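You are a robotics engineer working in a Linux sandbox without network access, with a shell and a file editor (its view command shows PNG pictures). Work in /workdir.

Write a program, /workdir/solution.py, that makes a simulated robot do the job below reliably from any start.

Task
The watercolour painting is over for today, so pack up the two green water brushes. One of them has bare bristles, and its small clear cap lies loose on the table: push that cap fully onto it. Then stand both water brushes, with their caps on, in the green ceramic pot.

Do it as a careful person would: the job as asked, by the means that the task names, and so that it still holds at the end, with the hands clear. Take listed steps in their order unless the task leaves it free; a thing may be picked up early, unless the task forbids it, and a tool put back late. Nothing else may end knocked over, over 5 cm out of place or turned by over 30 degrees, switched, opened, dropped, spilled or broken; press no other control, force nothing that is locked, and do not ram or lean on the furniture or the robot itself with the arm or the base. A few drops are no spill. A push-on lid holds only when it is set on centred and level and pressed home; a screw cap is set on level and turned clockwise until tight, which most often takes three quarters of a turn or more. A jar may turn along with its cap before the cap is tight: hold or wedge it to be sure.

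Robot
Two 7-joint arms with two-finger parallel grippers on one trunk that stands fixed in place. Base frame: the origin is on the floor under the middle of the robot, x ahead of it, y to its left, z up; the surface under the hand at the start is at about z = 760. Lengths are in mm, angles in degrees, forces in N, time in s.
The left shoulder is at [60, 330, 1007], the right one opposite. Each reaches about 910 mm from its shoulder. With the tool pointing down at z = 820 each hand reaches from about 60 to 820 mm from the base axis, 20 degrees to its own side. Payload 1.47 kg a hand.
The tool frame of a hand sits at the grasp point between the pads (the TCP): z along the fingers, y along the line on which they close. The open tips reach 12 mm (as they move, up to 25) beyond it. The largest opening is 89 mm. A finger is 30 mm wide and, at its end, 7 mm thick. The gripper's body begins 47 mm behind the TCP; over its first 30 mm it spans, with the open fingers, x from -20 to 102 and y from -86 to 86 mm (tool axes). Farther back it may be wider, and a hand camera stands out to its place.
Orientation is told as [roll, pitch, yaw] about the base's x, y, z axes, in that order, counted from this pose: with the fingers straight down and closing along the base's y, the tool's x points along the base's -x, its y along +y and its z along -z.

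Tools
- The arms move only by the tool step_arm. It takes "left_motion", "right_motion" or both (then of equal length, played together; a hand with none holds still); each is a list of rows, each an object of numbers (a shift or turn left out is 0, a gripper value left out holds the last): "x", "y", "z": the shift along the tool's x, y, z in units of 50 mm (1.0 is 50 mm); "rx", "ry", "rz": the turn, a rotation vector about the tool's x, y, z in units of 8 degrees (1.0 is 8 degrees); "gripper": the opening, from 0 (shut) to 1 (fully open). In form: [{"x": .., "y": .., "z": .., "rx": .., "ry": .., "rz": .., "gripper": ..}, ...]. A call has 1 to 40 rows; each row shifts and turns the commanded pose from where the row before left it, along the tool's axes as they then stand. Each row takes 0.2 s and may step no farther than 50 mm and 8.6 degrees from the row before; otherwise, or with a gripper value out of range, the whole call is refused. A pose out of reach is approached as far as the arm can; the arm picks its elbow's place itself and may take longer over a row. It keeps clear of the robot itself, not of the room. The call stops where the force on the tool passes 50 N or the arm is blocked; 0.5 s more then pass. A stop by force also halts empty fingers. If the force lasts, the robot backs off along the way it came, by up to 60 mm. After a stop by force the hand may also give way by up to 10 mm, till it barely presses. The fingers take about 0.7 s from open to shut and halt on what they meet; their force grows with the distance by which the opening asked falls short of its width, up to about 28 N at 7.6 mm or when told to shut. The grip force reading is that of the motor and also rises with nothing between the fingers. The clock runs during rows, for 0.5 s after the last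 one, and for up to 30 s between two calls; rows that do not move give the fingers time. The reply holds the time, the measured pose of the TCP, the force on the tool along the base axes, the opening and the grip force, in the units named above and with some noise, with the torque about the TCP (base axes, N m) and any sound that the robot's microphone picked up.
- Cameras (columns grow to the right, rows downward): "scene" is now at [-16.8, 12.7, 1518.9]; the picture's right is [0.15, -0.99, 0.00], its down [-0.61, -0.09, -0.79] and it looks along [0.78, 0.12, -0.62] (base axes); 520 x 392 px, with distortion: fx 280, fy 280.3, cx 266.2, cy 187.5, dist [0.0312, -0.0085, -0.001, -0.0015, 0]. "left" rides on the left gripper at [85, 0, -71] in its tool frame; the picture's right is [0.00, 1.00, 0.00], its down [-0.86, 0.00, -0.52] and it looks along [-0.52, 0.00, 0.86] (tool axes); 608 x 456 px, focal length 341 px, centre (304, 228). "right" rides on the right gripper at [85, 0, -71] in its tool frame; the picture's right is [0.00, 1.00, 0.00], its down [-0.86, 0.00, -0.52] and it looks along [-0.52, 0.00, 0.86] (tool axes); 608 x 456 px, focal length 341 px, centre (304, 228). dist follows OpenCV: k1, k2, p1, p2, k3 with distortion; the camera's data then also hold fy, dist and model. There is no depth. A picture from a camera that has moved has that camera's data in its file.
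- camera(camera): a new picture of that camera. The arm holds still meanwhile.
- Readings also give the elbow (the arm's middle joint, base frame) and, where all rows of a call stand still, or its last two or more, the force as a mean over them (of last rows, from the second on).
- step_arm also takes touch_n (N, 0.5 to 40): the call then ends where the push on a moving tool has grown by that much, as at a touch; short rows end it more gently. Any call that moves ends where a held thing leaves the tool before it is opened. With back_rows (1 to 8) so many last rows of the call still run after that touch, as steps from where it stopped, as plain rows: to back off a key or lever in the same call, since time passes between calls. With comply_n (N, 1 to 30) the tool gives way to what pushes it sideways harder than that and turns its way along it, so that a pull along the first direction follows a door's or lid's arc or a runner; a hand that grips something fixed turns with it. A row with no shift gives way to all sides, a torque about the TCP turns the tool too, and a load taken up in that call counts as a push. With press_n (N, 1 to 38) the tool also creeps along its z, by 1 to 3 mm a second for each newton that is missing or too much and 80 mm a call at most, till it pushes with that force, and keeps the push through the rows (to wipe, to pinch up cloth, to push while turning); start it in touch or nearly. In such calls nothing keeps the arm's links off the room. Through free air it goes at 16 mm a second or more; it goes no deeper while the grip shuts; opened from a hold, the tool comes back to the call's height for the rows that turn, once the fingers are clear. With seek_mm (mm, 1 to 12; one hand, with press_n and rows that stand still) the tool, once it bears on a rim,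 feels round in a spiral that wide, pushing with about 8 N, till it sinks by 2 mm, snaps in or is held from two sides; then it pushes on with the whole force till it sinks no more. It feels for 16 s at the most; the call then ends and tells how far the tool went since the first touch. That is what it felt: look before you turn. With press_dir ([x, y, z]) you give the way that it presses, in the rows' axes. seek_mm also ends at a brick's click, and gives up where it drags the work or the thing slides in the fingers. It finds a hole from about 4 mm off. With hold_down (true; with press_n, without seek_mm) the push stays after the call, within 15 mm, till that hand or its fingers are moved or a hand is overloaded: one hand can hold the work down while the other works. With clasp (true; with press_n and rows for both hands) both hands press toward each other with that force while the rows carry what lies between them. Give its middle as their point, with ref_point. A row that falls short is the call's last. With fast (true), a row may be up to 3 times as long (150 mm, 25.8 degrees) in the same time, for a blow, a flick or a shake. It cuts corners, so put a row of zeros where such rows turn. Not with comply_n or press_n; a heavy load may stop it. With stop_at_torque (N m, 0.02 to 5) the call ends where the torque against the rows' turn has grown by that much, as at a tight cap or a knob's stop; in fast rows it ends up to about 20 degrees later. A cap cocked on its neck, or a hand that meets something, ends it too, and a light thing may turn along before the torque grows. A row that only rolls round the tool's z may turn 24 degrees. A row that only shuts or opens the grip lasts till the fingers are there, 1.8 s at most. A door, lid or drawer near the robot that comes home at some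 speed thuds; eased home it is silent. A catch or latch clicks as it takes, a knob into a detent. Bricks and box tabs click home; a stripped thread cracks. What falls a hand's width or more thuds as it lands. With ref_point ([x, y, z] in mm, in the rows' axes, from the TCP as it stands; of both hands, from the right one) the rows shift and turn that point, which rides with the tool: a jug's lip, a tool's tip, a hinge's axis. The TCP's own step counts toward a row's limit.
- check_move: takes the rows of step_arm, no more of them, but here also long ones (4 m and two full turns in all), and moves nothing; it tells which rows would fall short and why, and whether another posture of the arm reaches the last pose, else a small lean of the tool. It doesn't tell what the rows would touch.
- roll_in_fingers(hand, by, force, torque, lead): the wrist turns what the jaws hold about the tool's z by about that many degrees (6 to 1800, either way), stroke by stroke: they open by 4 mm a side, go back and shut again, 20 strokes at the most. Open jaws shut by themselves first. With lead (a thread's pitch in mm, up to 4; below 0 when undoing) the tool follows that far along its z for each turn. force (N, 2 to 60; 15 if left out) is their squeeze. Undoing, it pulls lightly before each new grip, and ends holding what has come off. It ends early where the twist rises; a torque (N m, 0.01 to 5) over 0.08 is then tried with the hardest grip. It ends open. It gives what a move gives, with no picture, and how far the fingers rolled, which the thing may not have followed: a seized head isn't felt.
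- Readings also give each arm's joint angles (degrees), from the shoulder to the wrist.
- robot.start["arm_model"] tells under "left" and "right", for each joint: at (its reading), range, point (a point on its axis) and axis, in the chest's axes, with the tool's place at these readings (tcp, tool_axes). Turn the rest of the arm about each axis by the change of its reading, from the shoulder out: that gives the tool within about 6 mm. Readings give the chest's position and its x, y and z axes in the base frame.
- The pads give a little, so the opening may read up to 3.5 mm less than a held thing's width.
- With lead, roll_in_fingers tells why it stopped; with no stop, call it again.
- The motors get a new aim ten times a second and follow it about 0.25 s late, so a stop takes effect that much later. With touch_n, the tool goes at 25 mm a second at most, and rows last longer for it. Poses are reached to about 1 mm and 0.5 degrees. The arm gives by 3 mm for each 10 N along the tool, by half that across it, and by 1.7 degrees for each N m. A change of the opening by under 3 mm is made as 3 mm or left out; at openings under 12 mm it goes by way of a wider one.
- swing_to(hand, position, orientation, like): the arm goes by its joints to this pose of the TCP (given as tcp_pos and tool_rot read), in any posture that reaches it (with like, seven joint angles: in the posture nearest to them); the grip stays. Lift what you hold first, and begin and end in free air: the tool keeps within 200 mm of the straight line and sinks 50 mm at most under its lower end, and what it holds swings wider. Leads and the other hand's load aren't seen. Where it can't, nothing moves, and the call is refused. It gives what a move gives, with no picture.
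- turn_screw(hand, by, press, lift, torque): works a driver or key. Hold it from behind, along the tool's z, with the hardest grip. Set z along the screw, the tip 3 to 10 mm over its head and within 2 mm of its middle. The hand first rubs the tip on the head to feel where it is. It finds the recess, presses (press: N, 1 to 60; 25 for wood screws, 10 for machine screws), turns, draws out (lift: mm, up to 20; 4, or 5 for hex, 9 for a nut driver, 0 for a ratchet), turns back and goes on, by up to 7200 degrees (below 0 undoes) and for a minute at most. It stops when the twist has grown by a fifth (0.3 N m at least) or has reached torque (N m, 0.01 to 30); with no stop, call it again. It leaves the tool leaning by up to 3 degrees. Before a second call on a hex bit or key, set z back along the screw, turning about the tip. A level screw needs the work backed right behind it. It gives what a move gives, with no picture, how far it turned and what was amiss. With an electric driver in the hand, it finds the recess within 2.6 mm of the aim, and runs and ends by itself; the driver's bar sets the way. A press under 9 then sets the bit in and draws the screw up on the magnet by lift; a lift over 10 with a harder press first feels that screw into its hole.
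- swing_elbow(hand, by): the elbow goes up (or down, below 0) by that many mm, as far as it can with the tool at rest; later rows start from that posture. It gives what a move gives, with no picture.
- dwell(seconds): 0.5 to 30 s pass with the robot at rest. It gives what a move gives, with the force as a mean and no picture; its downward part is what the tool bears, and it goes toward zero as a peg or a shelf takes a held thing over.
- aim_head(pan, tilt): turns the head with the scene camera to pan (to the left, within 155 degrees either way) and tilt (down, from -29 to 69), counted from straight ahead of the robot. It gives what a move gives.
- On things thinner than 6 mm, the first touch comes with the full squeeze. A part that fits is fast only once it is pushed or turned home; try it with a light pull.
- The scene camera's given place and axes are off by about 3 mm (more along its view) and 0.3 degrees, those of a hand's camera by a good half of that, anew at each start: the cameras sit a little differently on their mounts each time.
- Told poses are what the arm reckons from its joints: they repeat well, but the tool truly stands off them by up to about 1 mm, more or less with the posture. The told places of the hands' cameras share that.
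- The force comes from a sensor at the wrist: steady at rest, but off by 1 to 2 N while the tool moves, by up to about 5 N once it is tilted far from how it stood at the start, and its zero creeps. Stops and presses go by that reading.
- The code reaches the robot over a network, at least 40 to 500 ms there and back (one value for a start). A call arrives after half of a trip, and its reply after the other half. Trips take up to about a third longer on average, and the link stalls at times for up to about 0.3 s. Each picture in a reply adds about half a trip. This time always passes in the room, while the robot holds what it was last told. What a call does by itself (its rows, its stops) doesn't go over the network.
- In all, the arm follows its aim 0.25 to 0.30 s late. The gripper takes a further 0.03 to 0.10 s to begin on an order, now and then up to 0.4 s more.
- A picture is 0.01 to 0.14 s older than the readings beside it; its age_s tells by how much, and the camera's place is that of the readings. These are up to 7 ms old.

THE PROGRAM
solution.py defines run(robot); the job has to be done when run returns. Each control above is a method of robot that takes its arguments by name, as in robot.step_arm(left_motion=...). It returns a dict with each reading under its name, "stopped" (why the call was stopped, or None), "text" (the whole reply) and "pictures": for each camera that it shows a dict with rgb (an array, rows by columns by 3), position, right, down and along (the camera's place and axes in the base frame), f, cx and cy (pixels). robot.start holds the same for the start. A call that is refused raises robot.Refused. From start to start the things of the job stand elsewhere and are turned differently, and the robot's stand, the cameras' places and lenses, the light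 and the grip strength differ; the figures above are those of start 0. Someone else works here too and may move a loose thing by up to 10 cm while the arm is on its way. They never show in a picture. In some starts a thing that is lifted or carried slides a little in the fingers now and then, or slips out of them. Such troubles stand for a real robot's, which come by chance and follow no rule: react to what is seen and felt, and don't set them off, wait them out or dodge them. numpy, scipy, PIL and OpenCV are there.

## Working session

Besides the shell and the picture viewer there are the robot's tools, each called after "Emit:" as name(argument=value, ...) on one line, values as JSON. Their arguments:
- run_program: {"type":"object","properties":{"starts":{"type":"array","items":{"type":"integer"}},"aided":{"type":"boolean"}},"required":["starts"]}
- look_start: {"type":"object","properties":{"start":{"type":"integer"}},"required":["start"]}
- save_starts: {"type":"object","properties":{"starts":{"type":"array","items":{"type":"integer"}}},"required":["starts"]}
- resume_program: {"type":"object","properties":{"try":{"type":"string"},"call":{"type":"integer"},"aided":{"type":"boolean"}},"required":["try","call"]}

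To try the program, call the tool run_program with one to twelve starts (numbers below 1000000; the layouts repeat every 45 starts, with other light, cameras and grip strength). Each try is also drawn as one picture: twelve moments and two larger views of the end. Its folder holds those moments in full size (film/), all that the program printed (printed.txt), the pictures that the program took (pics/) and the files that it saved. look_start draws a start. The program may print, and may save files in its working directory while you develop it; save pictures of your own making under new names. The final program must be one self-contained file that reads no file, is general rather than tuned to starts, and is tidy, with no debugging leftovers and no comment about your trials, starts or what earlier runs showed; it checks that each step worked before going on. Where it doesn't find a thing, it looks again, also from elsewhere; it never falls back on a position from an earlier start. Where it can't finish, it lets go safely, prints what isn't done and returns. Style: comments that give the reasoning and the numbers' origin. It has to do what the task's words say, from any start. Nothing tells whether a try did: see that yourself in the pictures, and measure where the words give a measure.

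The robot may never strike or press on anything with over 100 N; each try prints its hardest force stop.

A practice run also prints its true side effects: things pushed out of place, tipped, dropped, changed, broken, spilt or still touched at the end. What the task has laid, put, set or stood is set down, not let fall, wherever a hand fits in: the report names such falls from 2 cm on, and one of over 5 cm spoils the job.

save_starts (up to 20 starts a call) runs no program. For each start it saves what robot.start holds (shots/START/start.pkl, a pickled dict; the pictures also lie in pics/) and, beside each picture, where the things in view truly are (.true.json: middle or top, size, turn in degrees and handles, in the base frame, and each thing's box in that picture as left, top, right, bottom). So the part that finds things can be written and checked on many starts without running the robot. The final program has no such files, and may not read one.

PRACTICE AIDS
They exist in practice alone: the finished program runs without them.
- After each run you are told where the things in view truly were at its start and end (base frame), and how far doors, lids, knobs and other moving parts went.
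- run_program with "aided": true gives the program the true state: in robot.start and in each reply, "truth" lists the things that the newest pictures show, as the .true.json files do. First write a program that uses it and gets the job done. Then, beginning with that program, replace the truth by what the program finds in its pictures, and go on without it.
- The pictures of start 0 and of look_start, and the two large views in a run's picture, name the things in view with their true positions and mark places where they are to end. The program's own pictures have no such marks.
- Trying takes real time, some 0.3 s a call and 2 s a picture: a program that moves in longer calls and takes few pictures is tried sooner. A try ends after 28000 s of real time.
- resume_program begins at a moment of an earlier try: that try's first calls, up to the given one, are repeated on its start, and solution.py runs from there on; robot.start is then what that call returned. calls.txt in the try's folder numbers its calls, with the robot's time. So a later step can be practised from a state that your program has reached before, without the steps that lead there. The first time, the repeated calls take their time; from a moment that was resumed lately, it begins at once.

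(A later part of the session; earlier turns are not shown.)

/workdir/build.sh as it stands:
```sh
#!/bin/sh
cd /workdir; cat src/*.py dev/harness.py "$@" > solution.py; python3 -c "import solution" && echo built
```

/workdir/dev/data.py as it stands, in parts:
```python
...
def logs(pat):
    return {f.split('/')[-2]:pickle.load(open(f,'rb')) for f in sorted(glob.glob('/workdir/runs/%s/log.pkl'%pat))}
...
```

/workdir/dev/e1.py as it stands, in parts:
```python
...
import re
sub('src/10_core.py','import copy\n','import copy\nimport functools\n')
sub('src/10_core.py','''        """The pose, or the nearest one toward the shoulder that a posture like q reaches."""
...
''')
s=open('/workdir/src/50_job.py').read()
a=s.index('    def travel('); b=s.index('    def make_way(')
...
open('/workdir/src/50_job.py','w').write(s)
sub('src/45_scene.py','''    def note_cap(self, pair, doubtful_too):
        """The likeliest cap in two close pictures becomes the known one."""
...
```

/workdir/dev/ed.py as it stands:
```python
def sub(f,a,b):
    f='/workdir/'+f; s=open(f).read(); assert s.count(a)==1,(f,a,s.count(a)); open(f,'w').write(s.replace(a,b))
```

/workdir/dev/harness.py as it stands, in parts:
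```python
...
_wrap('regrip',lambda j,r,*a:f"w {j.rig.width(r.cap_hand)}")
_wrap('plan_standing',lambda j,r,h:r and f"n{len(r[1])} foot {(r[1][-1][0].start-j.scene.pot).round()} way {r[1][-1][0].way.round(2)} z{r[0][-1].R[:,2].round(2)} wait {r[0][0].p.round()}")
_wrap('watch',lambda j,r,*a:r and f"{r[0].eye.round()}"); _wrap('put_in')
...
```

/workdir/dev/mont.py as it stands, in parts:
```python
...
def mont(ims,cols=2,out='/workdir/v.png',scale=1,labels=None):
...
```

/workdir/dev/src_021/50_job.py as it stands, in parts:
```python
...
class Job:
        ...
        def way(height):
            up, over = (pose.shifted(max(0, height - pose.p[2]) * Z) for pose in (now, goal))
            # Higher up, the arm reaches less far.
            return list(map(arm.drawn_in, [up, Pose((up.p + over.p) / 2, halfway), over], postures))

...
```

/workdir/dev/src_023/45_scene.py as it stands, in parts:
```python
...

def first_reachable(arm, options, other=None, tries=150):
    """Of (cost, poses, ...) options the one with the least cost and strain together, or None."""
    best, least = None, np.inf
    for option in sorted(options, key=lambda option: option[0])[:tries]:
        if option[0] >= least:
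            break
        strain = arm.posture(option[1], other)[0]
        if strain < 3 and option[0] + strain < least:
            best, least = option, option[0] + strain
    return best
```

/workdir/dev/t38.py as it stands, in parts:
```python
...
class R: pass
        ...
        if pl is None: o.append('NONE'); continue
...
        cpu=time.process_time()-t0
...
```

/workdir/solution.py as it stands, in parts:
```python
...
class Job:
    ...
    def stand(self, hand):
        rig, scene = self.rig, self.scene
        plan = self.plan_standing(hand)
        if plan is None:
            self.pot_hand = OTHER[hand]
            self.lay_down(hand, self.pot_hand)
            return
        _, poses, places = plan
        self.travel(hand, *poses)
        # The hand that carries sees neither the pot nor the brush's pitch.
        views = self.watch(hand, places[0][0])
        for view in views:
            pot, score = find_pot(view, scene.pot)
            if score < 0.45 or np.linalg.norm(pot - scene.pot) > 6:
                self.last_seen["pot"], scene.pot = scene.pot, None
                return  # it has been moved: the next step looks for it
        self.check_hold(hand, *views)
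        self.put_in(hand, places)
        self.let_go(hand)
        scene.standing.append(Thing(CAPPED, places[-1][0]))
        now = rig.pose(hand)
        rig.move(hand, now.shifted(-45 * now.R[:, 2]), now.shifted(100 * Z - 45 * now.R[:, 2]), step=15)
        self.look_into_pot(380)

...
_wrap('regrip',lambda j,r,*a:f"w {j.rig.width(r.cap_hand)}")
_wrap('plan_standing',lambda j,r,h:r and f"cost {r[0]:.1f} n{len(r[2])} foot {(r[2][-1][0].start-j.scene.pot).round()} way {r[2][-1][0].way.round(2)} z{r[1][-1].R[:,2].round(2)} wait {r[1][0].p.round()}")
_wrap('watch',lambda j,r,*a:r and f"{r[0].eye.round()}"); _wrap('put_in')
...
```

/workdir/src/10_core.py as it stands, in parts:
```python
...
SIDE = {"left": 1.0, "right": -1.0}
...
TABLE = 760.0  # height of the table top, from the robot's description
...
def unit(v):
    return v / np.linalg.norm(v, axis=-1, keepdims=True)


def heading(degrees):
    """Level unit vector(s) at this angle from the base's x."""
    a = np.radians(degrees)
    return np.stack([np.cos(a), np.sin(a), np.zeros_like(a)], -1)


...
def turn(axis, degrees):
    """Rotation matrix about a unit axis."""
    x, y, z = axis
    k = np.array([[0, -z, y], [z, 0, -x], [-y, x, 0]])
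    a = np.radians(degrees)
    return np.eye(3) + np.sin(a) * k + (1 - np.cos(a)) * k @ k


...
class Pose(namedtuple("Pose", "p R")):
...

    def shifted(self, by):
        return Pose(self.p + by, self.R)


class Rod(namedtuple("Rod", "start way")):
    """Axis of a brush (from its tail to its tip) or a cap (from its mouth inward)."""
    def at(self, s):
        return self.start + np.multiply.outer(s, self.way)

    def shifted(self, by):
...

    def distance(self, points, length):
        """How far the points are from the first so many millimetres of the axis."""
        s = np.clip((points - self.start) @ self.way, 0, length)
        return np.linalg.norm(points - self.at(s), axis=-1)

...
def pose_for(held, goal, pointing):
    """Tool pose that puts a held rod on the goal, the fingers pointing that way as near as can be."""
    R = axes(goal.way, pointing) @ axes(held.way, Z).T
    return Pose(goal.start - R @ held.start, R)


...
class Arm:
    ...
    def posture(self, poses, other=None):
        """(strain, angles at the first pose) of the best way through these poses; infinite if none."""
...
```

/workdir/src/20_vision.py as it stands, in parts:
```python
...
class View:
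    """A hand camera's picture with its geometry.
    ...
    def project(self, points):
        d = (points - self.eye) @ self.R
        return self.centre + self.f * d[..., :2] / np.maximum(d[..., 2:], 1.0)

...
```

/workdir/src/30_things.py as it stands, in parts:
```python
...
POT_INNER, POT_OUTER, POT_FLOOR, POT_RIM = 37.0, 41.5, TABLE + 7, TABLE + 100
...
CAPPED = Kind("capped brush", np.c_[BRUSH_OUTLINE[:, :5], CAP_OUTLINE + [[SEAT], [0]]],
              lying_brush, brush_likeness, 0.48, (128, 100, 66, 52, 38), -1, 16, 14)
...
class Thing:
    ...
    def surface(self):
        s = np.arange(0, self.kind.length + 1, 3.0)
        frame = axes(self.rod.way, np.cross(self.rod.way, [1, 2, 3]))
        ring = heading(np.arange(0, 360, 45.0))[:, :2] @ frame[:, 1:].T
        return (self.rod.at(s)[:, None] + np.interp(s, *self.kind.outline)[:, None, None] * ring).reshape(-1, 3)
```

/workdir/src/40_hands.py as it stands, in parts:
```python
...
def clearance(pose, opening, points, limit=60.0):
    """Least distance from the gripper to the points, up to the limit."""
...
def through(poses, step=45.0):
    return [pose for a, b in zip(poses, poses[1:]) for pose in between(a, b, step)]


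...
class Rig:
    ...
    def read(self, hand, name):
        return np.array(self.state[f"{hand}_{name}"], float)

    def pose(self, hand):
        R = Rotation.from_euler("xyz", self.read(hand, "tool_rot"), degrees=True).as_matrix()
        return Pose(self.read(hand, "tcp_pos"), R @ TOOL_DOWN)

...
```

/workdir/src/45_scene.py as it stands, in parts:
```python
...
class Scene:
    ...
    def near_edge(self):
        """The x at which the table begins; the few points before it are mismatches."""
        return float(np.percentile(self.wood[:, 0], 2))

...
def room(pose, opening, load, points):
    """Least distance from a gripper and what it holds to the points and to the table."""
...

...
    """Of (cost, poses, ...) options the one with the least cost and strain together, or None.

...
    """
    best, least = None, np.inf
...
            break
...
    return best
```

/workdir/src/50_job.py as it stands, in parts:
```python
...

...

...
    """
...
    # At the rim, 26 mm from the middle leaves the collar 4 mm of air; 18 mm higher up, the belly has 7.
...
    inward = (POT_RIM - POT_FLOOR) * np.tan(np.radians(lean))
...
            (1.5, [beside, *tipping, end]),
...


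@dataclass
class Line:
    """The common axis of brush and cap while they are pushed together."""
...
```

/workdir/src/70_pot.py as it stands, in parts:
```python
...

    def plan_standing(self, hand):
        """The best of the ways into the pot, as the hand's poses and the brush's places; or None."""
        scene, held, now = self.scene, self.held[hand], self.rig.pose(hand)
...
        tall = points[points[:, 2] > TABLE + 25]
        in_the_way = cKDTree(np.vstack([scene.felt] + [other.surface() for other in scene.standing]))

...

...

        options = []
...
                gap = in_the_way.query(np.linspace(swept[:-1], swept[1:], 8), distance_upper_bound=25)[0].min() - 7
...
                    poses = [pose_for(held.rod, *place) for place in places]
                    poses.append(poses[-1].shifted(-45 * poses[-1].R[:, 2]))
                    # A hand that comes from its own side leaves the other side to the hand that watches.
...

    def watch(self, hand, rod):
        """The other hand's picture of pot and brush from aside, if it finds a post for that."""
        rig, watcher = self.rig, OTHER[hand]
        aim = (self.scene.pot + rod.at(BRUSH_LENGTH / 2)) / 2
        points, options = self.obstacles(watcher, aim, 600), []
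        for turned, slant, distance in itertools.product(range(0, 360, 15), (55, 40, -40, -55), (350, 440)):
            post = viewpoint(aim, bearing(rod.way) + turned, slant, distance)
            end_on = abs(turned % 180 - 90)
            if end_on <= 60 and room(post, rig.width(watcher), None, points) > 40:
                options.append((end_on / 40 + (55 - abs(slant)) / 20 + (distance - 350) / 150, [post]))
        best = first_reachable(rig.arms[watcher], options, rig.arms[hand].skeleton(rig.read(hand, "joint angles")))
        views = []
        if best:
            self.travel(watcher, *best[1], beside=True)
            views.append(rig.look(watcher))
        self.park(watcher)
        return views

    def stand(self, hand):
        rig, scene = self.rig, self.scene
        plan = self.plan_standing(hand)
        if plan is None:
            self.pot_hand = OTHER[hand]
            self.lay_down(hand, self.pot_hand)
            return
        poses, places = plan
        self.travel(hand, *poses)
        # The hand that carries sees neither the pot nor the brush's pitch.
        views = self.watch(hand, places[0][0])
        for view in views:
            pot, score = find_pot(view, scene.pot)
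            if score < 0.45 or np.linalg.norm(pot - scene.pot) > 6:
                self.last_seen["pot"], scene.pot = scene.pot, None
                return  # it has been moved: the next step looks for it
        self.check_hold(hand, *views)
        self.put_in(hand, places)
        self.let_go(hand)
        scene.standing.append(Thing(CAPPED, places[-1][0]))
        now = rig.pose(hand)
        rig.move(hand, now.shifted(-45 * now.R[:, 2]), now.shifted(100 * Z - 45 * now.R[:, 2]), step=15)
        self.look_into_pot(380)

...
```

```bash
cd /workdir/dev; python3 - <<'E'
s=open('/workdir/src/70_pot.py').read()
i=s.index('    def plan_standing'); j=s.index('    def watch')
new='''    def plan_standing(self, hand):
        """The best of the ways into the pot, as the hand's poses and the brush's places; or None."""
        scene, held, now = self.scene, self.held[hand], self.rig.pose(hand)
        points = scene.points(scene.pot, 400)
        tall = points[points[:, 2] > TABLE + 25]
        in_the_way = cKDTree(np.vstack([scene.felt] + [other.surface() for other in scene.standing]))

        def tightness(gap):
            return (16 - min(gap, 16)) / 6 + max(0, 6 - gap)

        def toll(option):
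            _, poses, _, gap = option
            if room(poses[0], 24, held, points) < 24:
                return np.inf
            return tightness(min(gap, *(clearance(pose, 24, tall, 16) for pose in through(poses)))) - tightness(gap)

        options = []
        for direction, lean, aside in itertools.product(range(0, 360, 15), (20, 12), (0, 12, -12, 20, -20)):
            for risk, rods in ways_into_pot(scene.pot, direction, lean, aside):
                swept = [rod.at(np.arange(0, 155, 7.0)) for rod in rods]
                gap = in_the_way.query(np.linspace(swept[:-1], swept[1:], 8), distance_upper_bound=25)[0].min() - 7
                start = rods[0].at(CAPPED.holds[0])
                cost = (risk + tightness(gap) + abs(aside) / 40 + (20 - lean) / 20 + np.linalg.norm(start - now.p) / 400
                        + max(0, scene.near_edge() + 60 - start[0]) / 40)
                for roll in (0, 30, -30) if gap > -4 else ():
                    # The fingers point across the brush, down or toward the way that it leans.
                    places = [(rod, turn(rod.way, roll) @ np.cross(heading(direction + 90), rod.way)) for rod in rods]
                    poses = [pose_for(held.rod, *place) for place in places]
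                    poses.append(poses[-1].shifted(-45 * poses[-1].R[:, 2]))
                    # A hand that comes from its own side leaves the other side to the hand that watches.
                    options.append((cost + abs(roll) / 90 + 1 + places[-1][1][1] * SIDE[hand], poses, places, gap))
        best = first_reachable(self.rig.arms[hand], options, tries=400, toll=toll)
        return best and best[1:3]

'''
open('/workdir/src/70_pot.py','w').write(s[:i]+new+s[j:])
s=open('/workdir/src/50_job.py').read()
i=s.index('def ways_into_pot'); j=s.index('@dataclass\nclass Line')
new='''def ways_into_pot(pot, direction, lean, aside):
    """Three ways for a brush into the pot, as lists of rods, each with a cost for how far it could fall.

    At best the brush comes level and low, and rises only beside the pot. Its tail goes over the mouth
    and sinks, while it tips up about a point just over the rim. It ends leaning in the given direction,
    so that it has only a few millimetres left to tip onto the rim, and so that the hand stays above the rim.
    """
    toward = heading(direction)
    # At the rim, 26 mm from the middle leaves the collar 4 mm of air; 18 mm higher up, the belly has 7.
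    pivot = pot + aside * heading(direction + 90) + np.sqrt(26 ** 2 - aside ** 2) * toward + 18 * Z
    inward = (POT_RIM - POT_FLOOR) * np.tan(np.radians(lean))
    slopes = np.tan(np.radians((90 - lean) * np.array([0, 0.3, 0.55, 0.75, 0.9, 1])))
    tipping = [Rod(pivot - inward * (toward + slope * Z), unit(toward + slope * Z)) for slope in slopes]
    beside = tipping[0].shifted((POT_OUTER + 38 - (tipping[0].start - pot) @ toward) * toward)
    end = tipping[-1].shifted(-18 * Z)
    return [(0, [beside.shifted(-68 * Z), beside, *tipping, end]),
            (1.5, [beside, *tipping, end]),
            (3, [end.shifted(130 * Z), tipping[-1], end])]


'''
open('/workdir/src/50_job.py','w').write(s[:i]+new+s[j:])
from ed import sub
sub('src/10_core.py','''    def distance(self, points, length):''','''    def shifted(self, by):
        return Rod(self.start + by, self.way)

    def distance(self, points, length):''')
sub('src/45_scene.py','''def first_reachable(arm, options, other=None, tries=150):
    """Of (cost, poses, ...) options the one with the least cost and strain together, or None."""
    best, least = None, np.inf
    for option in sorted(options, key=lambda option: option[0])[:tries]:
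        if option[0] >= least:
            break
        strain = arm.posture(option[1], other)[0]
        if strain < 3 and option[0] + strain < least:
            best, least = option, option[0] + strain
    return best
''','''def first_reachable(arm, options, other=None, tries=150, toll=lambda option: 0):
    """Of (cost, poses, ...) options the one with the least cost and strain together, or None.

    The toll is a further cost that takes long to work out, and so is asked only for the promising ones.
    """
    best, least = None, np.inf
    for option in sorted(options, key=lambda option: option[0]):
        if option[0] >= least or tries == 0:
            break
        cost = option[0] + toll(option)
        if cost < least:
            strain, tries = arm.posture(option[1], other)[0], tries - 1
            if strain < 3 and cost + strain < least:
                best, least = option, cost + strain
    return best
''')
sub('src/70_pot.py','''        _, poses, places = plan
''','''        poses, places = plan
''')
sub('dev/harness.py','''f"cost {r[0]:.1f} n{len(r[2])} foot {(r[2][-1][0].start-j.scene.pot).round()} way {r[2][-1][0].way.round(2)} z{r[1][-1].R[:,2].round(2)} wait {r[1][0].p.round()}"''','''f"n{len(r[1])} foot {(r[1][-1][0].start-j.scene.pot).round()} way {r[1][-1][0].way.round(2)} z{r[0][-1].R[:,2].round(2)} wait {r[0][0].p.round()}"''')
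sub('dev/t38.py','cost,poses,places=pl','poses,places=pl; cost=0')
E
(timeout 280 python3 t38.py 0 2 5 9 13 21 36 > /tmp/a.txt 2>&1 &  timeout 280 python3 t38.py 1 7 16 17 28 41 37 > /tmp/b.txt 2>&1; wait); sort -n /tmp/a.txt /tmp/b.txt; python3 - <<'E'
from lib import *
L=list(logs('032_start209').values())[0]
E=[e for e in L if 174<e['n']<=181 or 230<e['n']]
ims=[]
for e in E:
    v=View(e['pic'],e['mounts'][e['hand']],e['gains'][e['hand']]); c=v.project(e['pot']).astype(int); ims.append(v.rgb[max(0,c[1]-90):c[1]+90,c[0]-110:c[0]+110,::-1].copy())
mont(ims,4,scale=2,labels=[e['n'] for e in E])
E
```

```text
0 [544.  60.] l c0.0 n9 dir-120 lean12 wait[ 440. -120.  828.] st0.5 gap16 post48 cpu6 | l c0.0 n8 dir-75 lean20 wait[ 616. -133.  896.] st1.3 gap12 post-78 cpu15
1 [452. -49.] l c0.0 n9 dir-135 lean12 wait[ 305. -196.  828.] st0.5 gap16 post75 cpu14 | l c0.0 n9 dir-90 lean20 wait[ 472. -254.  828.] st1.4 gap9 post-78 cpu9
2 [560.  11.] l c0.0 n9 dir-105 lean12 wait[ 506. -189.  828.] st0.7 gap16 post24 cpu8 | l c0.0 n9 dir-135 lean20 wait[ 401. -120.  828.] st0.5 gap7 post61 cpu11
5 [ 566. -180.] l c0.0 n9 dir-135 lean12 wait[ 413. -320.  826.] st1.0 gap15 post61 cpu34 | l c0.0 n9 dir-150 lean12 wait[ 374. -257.  825.] st1.4 gap10 post74 cpu19
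7 [332. 180.] l c0.0 n9 dir-75 lean12 wait[394. -18. 826.] st0.6 gap15 post-75 cpu13 | l c0.0 n9 dir-60 lean12 wait[460.  17. 825.] st1.0 gap10 post-74 cpu9
9 [278. 157.] l c0.0 n9 dir-75 lean12 wait[340. -41. 826.] st1.1 gap15 post-75 cpu20 | l c0.0 n9 dir-75 lean12 wait[359. -34. 825.] st0.9 gap7 post-74 cpu16
13 [585. -58.] l c0.0 n9 dir-120 lean12 wait[ 481. -238.  828.] st0.7 gap16 post48 cpu13 | l c0.0 n9 dir-150 lean12 wait[ 393. -135.  825.] st2.0 gap14 post74 cpu16
16 [638. 156.] l c0.0 n9 dir-90 lean12 wait[638. -52. 828.] st0.7 gap16 post-25 cpu6 | l c0.0 n9 dir-150 lean20 wait[450.  72. 825.] st1.1 gap7 post61 cpu13
17 [600.  53.] l c0.0 n9 dir-120 lean12 wait[ 479. -117.  828.] st0.5 gap16 post47 cpu11 | l c0.0 n8 dir-105 lean20 wait[ 566. -150.  896.] st0.6 gap12 post-50 cpu18
21 [ 520. -218.] l c0.0 n9 dir-120 lean12 wait[ 408. -393.  826.] st1.6 gap15 post-105 cpu43 | r c0.0 n9 dir105 lean20 wait[487. -15. 825.] st0.6 gap6 post50 cpu7
28 [621.  93.] l c0.0 n9 dir-105 lean12 wait[ 567. -107.  828.] st0.6 gap16 post24 cpu7 | l c0.0 n8 dir-150 lean12 wait[429.  16. 893.] st0.8 gap16 post61 cpu20
37 [371. 472.] l c0.0 n9 dir-75 lean12 wait[433. 274. 826.] st0.2 gap15 post-25 cpu8 | l c0.0 n9 dir-45 lean12 wait[536. 347. 825.] st0.4 gap13 post-35 cpu4
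41 [324. 248.] l c0.0 n9 dir-75 lean12 wait[386.  50. 826.] st0.5 gap15 post-61 cpu12 | l c0.0 n9 dir-60 lean12 wait[452.  85. 825.] st0.8 gap10 post-74 cpu8
```

View /workdir/v.png

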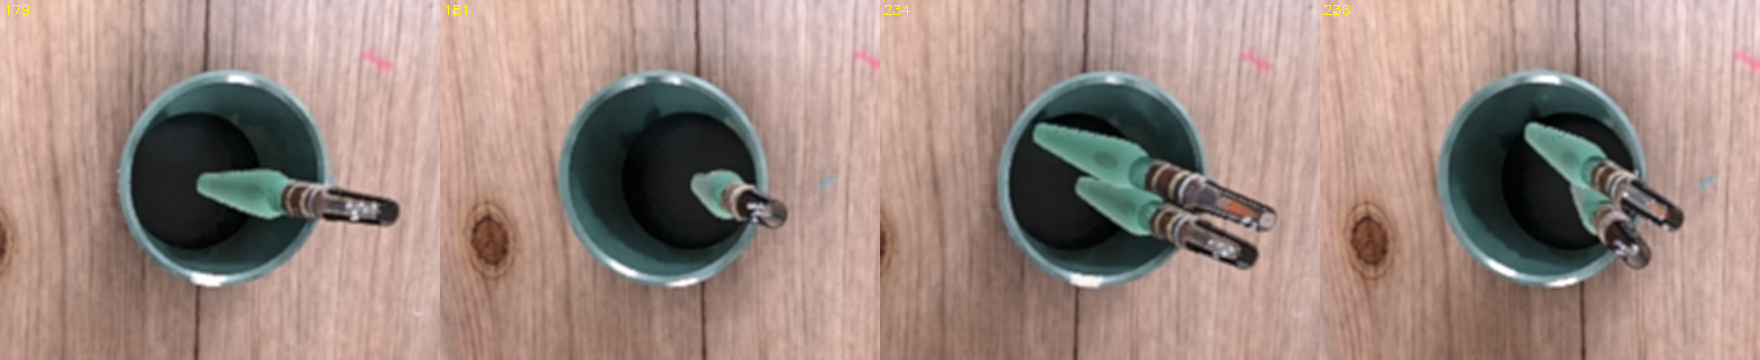

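```bash
cd /workdir; ls; wc -l src/*.py; cat build.sh; cat src/10_core.py
```

```text
build.sh
dev
list.py
pics
runs
shots
solution.py
src
start0
trace.txt
v.png
v2.png
v3.png
  183 src/10_core.py
  200 src/20_vision.py
  338 src/30_things.py
  142 src/40_hands.py
  120 src/45_scene.py
  407 src/50_job.py
  216 src/60_cap.py
  206 src/70_pot.py
 1812 total
#!/bin/sh
cd /workdir; cat src/*.py dev/harness.py "$@" > solution.py; python3 -c "import solution" && echo built
import contextlib
import copy
import functools
import itertools
from collections import namedtuple
from dataclasses import dataclass

import cv2
import numpy as np
from scipy.spatial import cKDTree
from scipy.spatial.transform import Rotation

HANDS = ("left", "right")
SIDE = {"left": 1.0, "right": -1.0}
OTHER = {"left": "right", "right": "left"}
X, Y, Z = np.eye(3)
TABLE = 760.0  # height of the table top, from the robot's description


class Trouble(Exception):
    """A step did not work; the job is taken up again from a fresh look."""


class Missing(Exception):
    """Something was not found even by a full search; the job can't be finished."""


# ---------------------------------------------------------------- geometry

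TOOL_DOWN = np.diag([-1.0, 1.0, -1.0])  # the pose that the robot calls [0, 0, 0]


def unit(v):
    return v / np.linalg.norm(v, axis=-1, keepdims=True)


def heading(degrees):
    """Level unit vector(s) at this angle from the base's x."""
    a = np.radians(degrees)
    return np.stack([np.cos(a), np.sin(a), np.zeros_like(a)], -1)


def bearing(v):
    return float(np.degrees(np.arctan2(v[1], v[0])))


def turn(axis, degrees):
    """Rotation matrix about a unit axis."""
    x, y, z = axis
    k = np.array([[0, -z, y], [z, 0, -x], [-y, x, 0]])
    a = np.radians(degrees)
    return np.eye(3) + np.sin(a) * k + (1 - np.cos(a)) * k @ k


def rotation_vector(matrix):
    return Rotation.from_matrix(matrix).as_rotvec(degrees=True)


def axes(x, z):
    """Right-handed axes with this x, and z as near to the given one as can be."""
    x = unit(x)
    z = unit(z - x * (x @ z))
    return np.stack([x, np.cross(z, x), z], 1)


class Pose(namedtuple("Pose", "p R")):
    """Place and axes of a tool in the base frame."""

    def to_base(self, points):
        return self.p + np.asarray(points) @ self.R.T

    def to_tool(self, points):
        return (np.asarray(points) - self.p) @ self.R

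    def shifted(self, by):
        return Pose(self.p + by, self.R)


class Rod(namedtuple("Rod", "start way")):
    """Axis of a brush (from its tail to its tip) or a cap (from its mouth inward)."""

    def at(self, s):
        return self.start + np.multiply.outer(s, self.way)

    def shifted(self, by):
        return Rod(self.start + by, self.way)

    def distance(self, points, length):
        """How far the points are from the first so many millimetres of the axis."""
        s = np.clip((points - self.start) @ self.way, 0, length)
        return np.linalg.norm(points - self.at(s), axis=-1)

    def in_tool(self, pose):
        return Rod(pose.to_tool(self.start), self.way @ pose.R)

    def in_base(self, pose):
        return Rod(pose.to_base(self.start), pose.R @ self.way)


def pose_for(held, goal, pointing):
    """Tool pose that puts a held rod on the goal, the fingers pointing that way as near as can be."""
    R = axes(goal.way, pointing) @ axes(held.way, Z).T
    return Pose(goal.start - R @ held.start, R)


# -------------------------------------------------------------- kinematics

class Arm:
    """Kinematics from the robot's arm model, to choose postures before moving."""

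    def __init__(self, start, hand):
        model = start["arm_model"][hand]
        chest = Pose(np.array(start["chest position"]), np.array(start["chest axes"]).T)
        self.at = np.array(model["at"])
        self.points = chest.to_base(model["point"])
        self.axes = unit(np.array(model["axis"]) @ chest.R.T)
        self.tool = Pose(chest.to_base(model["tcp"]), chest.R @ np.array(model["tool_axes"]).T)
        # Plans keep 12 degrees from every stop, and the elbow 28 from straight,
        # so that short straight moves from a planned posture still succeed.
        self.low, self.high = (np.array(model["range"]) + [12, -12]).T
        self.low[3] = 28

    def forward(self, q):
        """Tool pose, joint points and joint axes at these angles."""
        R, t, points, axes_now = np.eye(3), np.zeros(3), [], []
        for point, axis, angle in zip(self.points, self.axes, q - self.at):
            points.append(R @ point + t)
            axes_now.append(R @ axis)
            step = turn(axis, angle)
            t, R = t + R @ (point - step @ point), R @ step
        return Pose(R @ self.tool.p + t, R @ self.tool.R), np.array(points), np.array(axes_now)

    def solve(self, goal, q):
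        """Joint angles near q that reach the goal (damped least squares), or None."""
        q = np.clip(q, self.low, self.high)
        for _ in range(30):
            pose, points, axes_now = self.forward(q)
            # 200 mm weigh as much as one radian.
            error = np.r_[(goal.p - pose.p) / 200, np.radians(rotation_vector(goal.R @ pose.R.T))]
            if np.linalg.norm(error) < 2e-3:
                return q
            jacobian = np.vstack([np.cross(axes_now, pose.p - points).T / 200, axes_now.T])
            for _ in range(2):
                step = jacobian.T @ np.linalg.solve(jacobian @ jacobian.T + 1e-3 * np.eye(6), error)
                jacobian[:, ((q <= self.low) & (step < 0)) | ((q >= self.high) & (step > 0))] = 0
            step *= 0.5 / max(0.5, np.abs(step).max())
            q = np.clip(q + np.degrees(step), self.low, self.high)
        return None

    def drawn_in(self, pose, q):
        """The pose, or else the nearest one toward the shoulder, that a posture like q reaches; or None."""
        inward = unit((self.points[1] - pose.p) * [1, 1, 0])
        nearer = (pose.shifted(by * inward) for by in range(0, 161, 40))
        return next((p for p in nearer if self.solve(p, q) is not None), None)

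    def skeleton(self, q):
        """Points along the links, from the shoulder to the back of the gripper."""
        pose, points, _ = self.forward(q)
        nodes = np.vstack([points[[1, 3, 5, 6]], pose.to_base([0, 0, -170])])
        return np.linspace(nodes[:-1], nodes[1:], 6).reshape(-1, 3)

    def strain(self, q, other):
        """Low with the elbow up and half bent, the wrist not in line and the last joint off its stops.

        Links are up to 130 mm thick, so the other arm's skeleton counts from 200 mm on.
        """
        apart = np.inf if other is None else np.linalg.norm(self.skeleton(q)[:, None] - other, axis=-1).min()
        return ((q[2] / 60) ** 2 + (q[4] / 90) ** 2 + (q[6] / 150) ** 6 + 2 * np.exp(-(q[5] / 18) ** 2)
                + np.exp((28 - q[3]) / 12) + np.exp((q[3] - 160) / 8) + 3 * (q[5] < 0) + np.exp((190 - apart) / 12))

    def posture(self, poses, other=None):
        """(strain, angles at the first pose) of the best way through these poses; infinite if none."""
        options = []
        for wrist in ((0, 60, -100), (0, 60, 0), (0, 60, 100), (70, 50, 0), (-70, 50, 0)):
            path = [np.array([0, 30, 0, 95, *wrist], float)]
            for pose in poses:
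                q = self.solve(pose, path[-1])
                if q is None or (len(path) > 1 and np.abs(q - path[-1]).max() > 70):
                    break
                path.append(q)
            else:
                options.append((max(self.strain(q, other) for q in path[1:]), path[1]))
        return min(options, key=lambda option: option[0], default=(np.inf, None))
```

```bash
cd /workdir; cat src/20_vision.py
```

```text
# ----------------------------------------------------------------- pictures

# The hand camera in its tool frame, from the robot's description.
EYE = np.array([85.0, 0.0, -70.0])
LENS = np.array([[0, 1, 0], [-0.856, 0, -0.517], [-0.517, 0, 0.856]]).T  # right, down, along
FINGER_ROW = 272  # open fingers reach up to about this row of the picture
WOOD = np.array([1.14, 1.0, 0.93])  # the table's red, green and blue to a camera without a cast


def blur(image, sigma):
    return cv2.GaussianBlur(image, (0, 0), sigma)


def sample(image, pixels):
    flat = pixels.reshape(-1, pixels.shape[-2], 2).astype(np.float32)
    values = cv2.remap(image, flat, None, cv2.INTER_LINEAR)
    return values.reshape(pixels.shape[:-1] + image.shape[2:])


def best_fit(score, spread, first=1500):
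    """Numbers near zero with the highest score, and that score.

    Each round draws its trials round the best of the round before
    (the cross-entropy method); the first round covers the whole spread.
    """
    random = np.random.default_rng(0)
    spread = np.array(spread, float)
    trials = random.uniform(-spread, spread, (first, len(spread)))
    trials[0] = 0
    for _ in range(9):
        values = score(trials)
        elite = trials[np.argsort(-values)[:16]]
        covariance = np.cov(elite.T) + np.diag((spread / 300) ** 2)
        drawn = random.multivariate_normal(np.zeros(len(spread)), covariance, 288)
        trials = np.vstack([elite, np.tile(elite, (18, 1)) + 0.6 * drawn])
    return elite[0], float(values.max())


class View:
    """A hand camera's picture with its geometry.

    The mount is the camera's error of place in the tool frame; the gains take out its colour cast.
    """

    def __init__(self, picture, mount, gains):
        self.picture, self.rgb = picture, np.asarray(picture["rgb"])
        # The blur evens out grain and the differing sharpness of the cameras; the limit keeps overexposed paper white.
        self.soft = np.minimum(blur(self.rgb.astype(np.float32), 0.8) * gains, 255 * gains.min()).astype(np.float32)
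        self.line_maps = {}
        self.R = np.stack([picture[k] for k in ("right", "down", "along")], 1).astype(float)
        R = self.R @ LENS.T
        self.tool = Pose(np.array(picture["position"]) - R @ EYE, R)
        self.eye = self.tool.to_base(EYE + mount)
        self.f = float(picture["f"])
        # OpenCV counts from the middle of the first pixel, the robot from its corner.
        self.centre = np.array([picture["cx"], picture["cy"]]) - 0.5

    def within(self, pose):
        """The same picture, told in the frame of a tool."""
        view = copy.copy(self)
        view.eye, view.R = pose.to_tool(self.eye), pose.R.T @ self.R
        return view

    def without(self, rod, outline):
        """The same picture with a thing of this outline painted out."""
        view = copy.copy(self)
        view.soft = self.soft.copy()
        for s in np.arange(0, outline[0, -1], 2.0):
            radius = np.interp(s, *outline) / self.pixel(rod.at(s)) + 1
            cv2.circle(view.soft, self.project(rod.at(s)).round().astype(int).tolist(), round(radius), (30, 30, 30), -1)
        return view

    def project(self, points):
        d = (points - self.eye) @ self.R
        return self.centre + self.f * d[..., :2] / np.maximum(d[..., 2:], 1.0)

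    def colours(self, points):
        return sample(self.soft, self.project(points))

    def lines(self, width):
        """Above 0 on thin pale lines of about this half width in pixels, below 0 on dark ones."""
        width = round(width * 4) / 4
        if width not in self.line_maps:
            blue = self.rgb[..., 2].astype(np.float32)
            self.line_maps[width] = blur(blue, width) - blur(blue, 2.5 * width)
        return self.line_maps[width]

    def pixel(self, point):
        """Millimetres that a pixel covers at this point."""
        return float((point - self.eye) @ self.R[:, 2]) / self.f

    def shows(self, points, last_row=FINGER_ROW):
        column, row = np.moveaxis(self.project(points), -1, 0)
        return (column > 2) & (column < self.rgb.shape[1] - 3) & (row > 2) & (row < last_row)

    def onto_level(self, pixels, z):
        d = (np.asarray(pixels, float) - self.centre) / self.f
        rays = np.concatenate([d, np.ones_like(d[..., :1])], -1) @ self.R.T
        return self.eye + rays * (z - self.eye[2]) / rays[..., 2:]


def mount_error(views):
    """How far a camera sits off its told place, from the outline of its open fingertips.

    The fingers stay black while the table passes behind them, so the brightest
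    value of each pixel over several pictures gives a clean outline.
    """
    view = views[0].within(views[0].tool)
    brightest = np.max([v.soft.max(2) for v in views], 0)
    # Four edges of a fully open pad: two ends of each, and the way out of the pad.
    edges = np.array([[(15.2, 47, 11.2), (15.2, 50.5, 11.2), (0, 0, 1)],
                      [(15.2, 51.4, 10), (15.2, 51.4, 4), (0, 1, 0)],
                      [(12, 44.4, 10.7), (-12, 44.4, 10.7), (0, -0.7, 0.7)],
                      [(-13.8, 44.4, 8), (-13.8, 44.4, -9), (0, -1, 0)]])
    edges = np.vstack([edges, edges * [1, -1, 1]])
    points = np.linspace(edges[:, 0], edges[:, 1], 6).reshape(-1, 3)
    out = 0.6 * np.tile(edges[:, 2], (6, 1))

    def score(errors):
        outer, inner = (sample(brightest, view.project(points + k * out - errors[:, None])) for k in (1, -1))
        return np.tanh((outer - inner) / 100).mean(1)

    return best_fit(score, [5, 5, 5])[0]


def colour_gains(views):
    """Factors for red, green and blue that give the table, which fills most of the pictures, its true colour."""
    typical = np.median([view.soft[:FINGER_ROW:4, ::4] for view in views], (0, 1, 2))
    return WOOD * typical[1] / typical


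def table_grid(a, b):
    """Points a millimetre apart on the table in picture a; its rows run from camera a toward camera b."""
    along = unit((b.eye - a.eye) * [1, 1, 0])
    across = np.cross(along, Z)
    width = a.rgb.shape[1]
    corners = a.onto_level([(0, 0), (width, 0), (0, FINGER_ROW), (width, FINGER_ROW)], TABLE)
    u, w = corners @ along, corners @ across
    # The 64 mm more at each end of a row are for the stereo matcher, which leaves those strips out.
    return (np.arange(u.min() - 64, u.max() + 64)[None, :, None] * along
            + np.arange(w.min(), w.max())[:, None, None] * across + TABLE * Z)


def relief(a, b):
    """Points of the table and of what stands on it, from two pictures taken side by side.

    Both are redrawn on the table's plane; there a thing of height h
    is offset between them by base * h / (height of the cameras - h).
    """
    grid, base = table_grid(a, b), np.linalg.norm((b.eye - a.eye)[:2])
    along, across = grid[0, 1] - grid[0, 0], grid[1, 0] - grid[0, 0]

    def evened(view):
        """Exposure and glare differ between the two, so each is scaled by its own local brightness."""
        image = view.rgb.astype(np.float32)
        image *= 150 / (blur(image.mean(-1, keepdims=True), 10)[..., None] + 25)
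        return sample(np.minimum(image, 255).astype(np.uint8), view.project(grid))

    # The range reaches down to the floor, or else the floor would be matched wrongly.
    matcher = cv2.StereoSGBM_create(-64, 128, 5, P1=600, P2=3000, disp12MaxDiff=1, uniquenessRatio=12,
                                    speckleWindowSize=80, speckleRange=1, mode=cv2.STEREO_SGBM_MODE_HH4)
    offset = matcher.compute(evened(a), evened(b)).astype(np.float32) / 16
    # Matching fattens near things by half its window; erosion takes that back, and specks too.
    offset = np.where(offset < -16, np.nan, cv2.erode(np.where(offset < -16, 99, offset), np.ones((3, 3))))
    grid, offset = grid[::2, ::2], offset[::2, ::2]
    points = grid + (a.eye - grid) * (offset / (base + offset))[..., None]
    # Near the edge of either picture the true match may lie outside it.
    inside = (a.shows(grid - 4 * along) & b.shows(grid + 4 * along) & b.shows(grid - 24 * along)
              & a.shows(grid + 8 * across) & a.shows(grid - 8 * across))
    points = points[inside & np.isfinite(offset)]
    return points[b.shows(points)]


def mismatch(a, b, grid):
    """Two maps from 0 to 1 over the grid: where the pictures differ in fine detail, and where a solid thing is.

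    Grain, paint and drawings are flat and look the same to both cameras. Clear plastic
    bends them and glints differently for each, but leaves their broad colour as it is.
    """
    def fine(image):
        return image[..., 2] - blur(image[..., 2], 3)

    seen = a.shows(grid) & b.shows(grid)
    first, second = a.colours(grid), b.colours(grid)
    # The told places of the cameras leave up to a millimetre, which the faint grain of the wood takes out.
    calm = seen & (blur(np.abs(fine(first)) + np.abs(fine(second)), 3) < 12)
    right, down = cv2.phaseCorrelate(*(np.tanh(fine(image) / 6) * calm for image in (first, second)))[0]
    if np.hypot(right, down) < 4:
        second = b.colours(grid + right * (grid[0, 1] - grid[0, 0]) + down * (grid[1, 0] - grid[0, 0]))
    second *= np.median(first[seen]) / np.median(second[seen])  # the exposure differs from picture to picture
    differ = np.abs(fine(first) - fine(second))
    noise = np.median(differ[seen]) + 0.01
    # Strong flat edges never cancel fully, so a quarter of their strength is let pass.
    differ -= noise + 0.25 * np.minimum(np.abs(fine(first)), np.abs(fine(second)))
    colour = blur(first - second, 2)
    colour = np.abs(colour - blur(colour, 15)).max(-1)
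    darker = np.minimum(blur(first, 1.5).max(-1), blur(second, 1.5).max(-1))
    return np.tanh(np.maximum(differ, 0) / (4 * noise)), np.clip(np.maximum(colour / 30 - 0.5, 2 - darker / 35), 0, 1)
```

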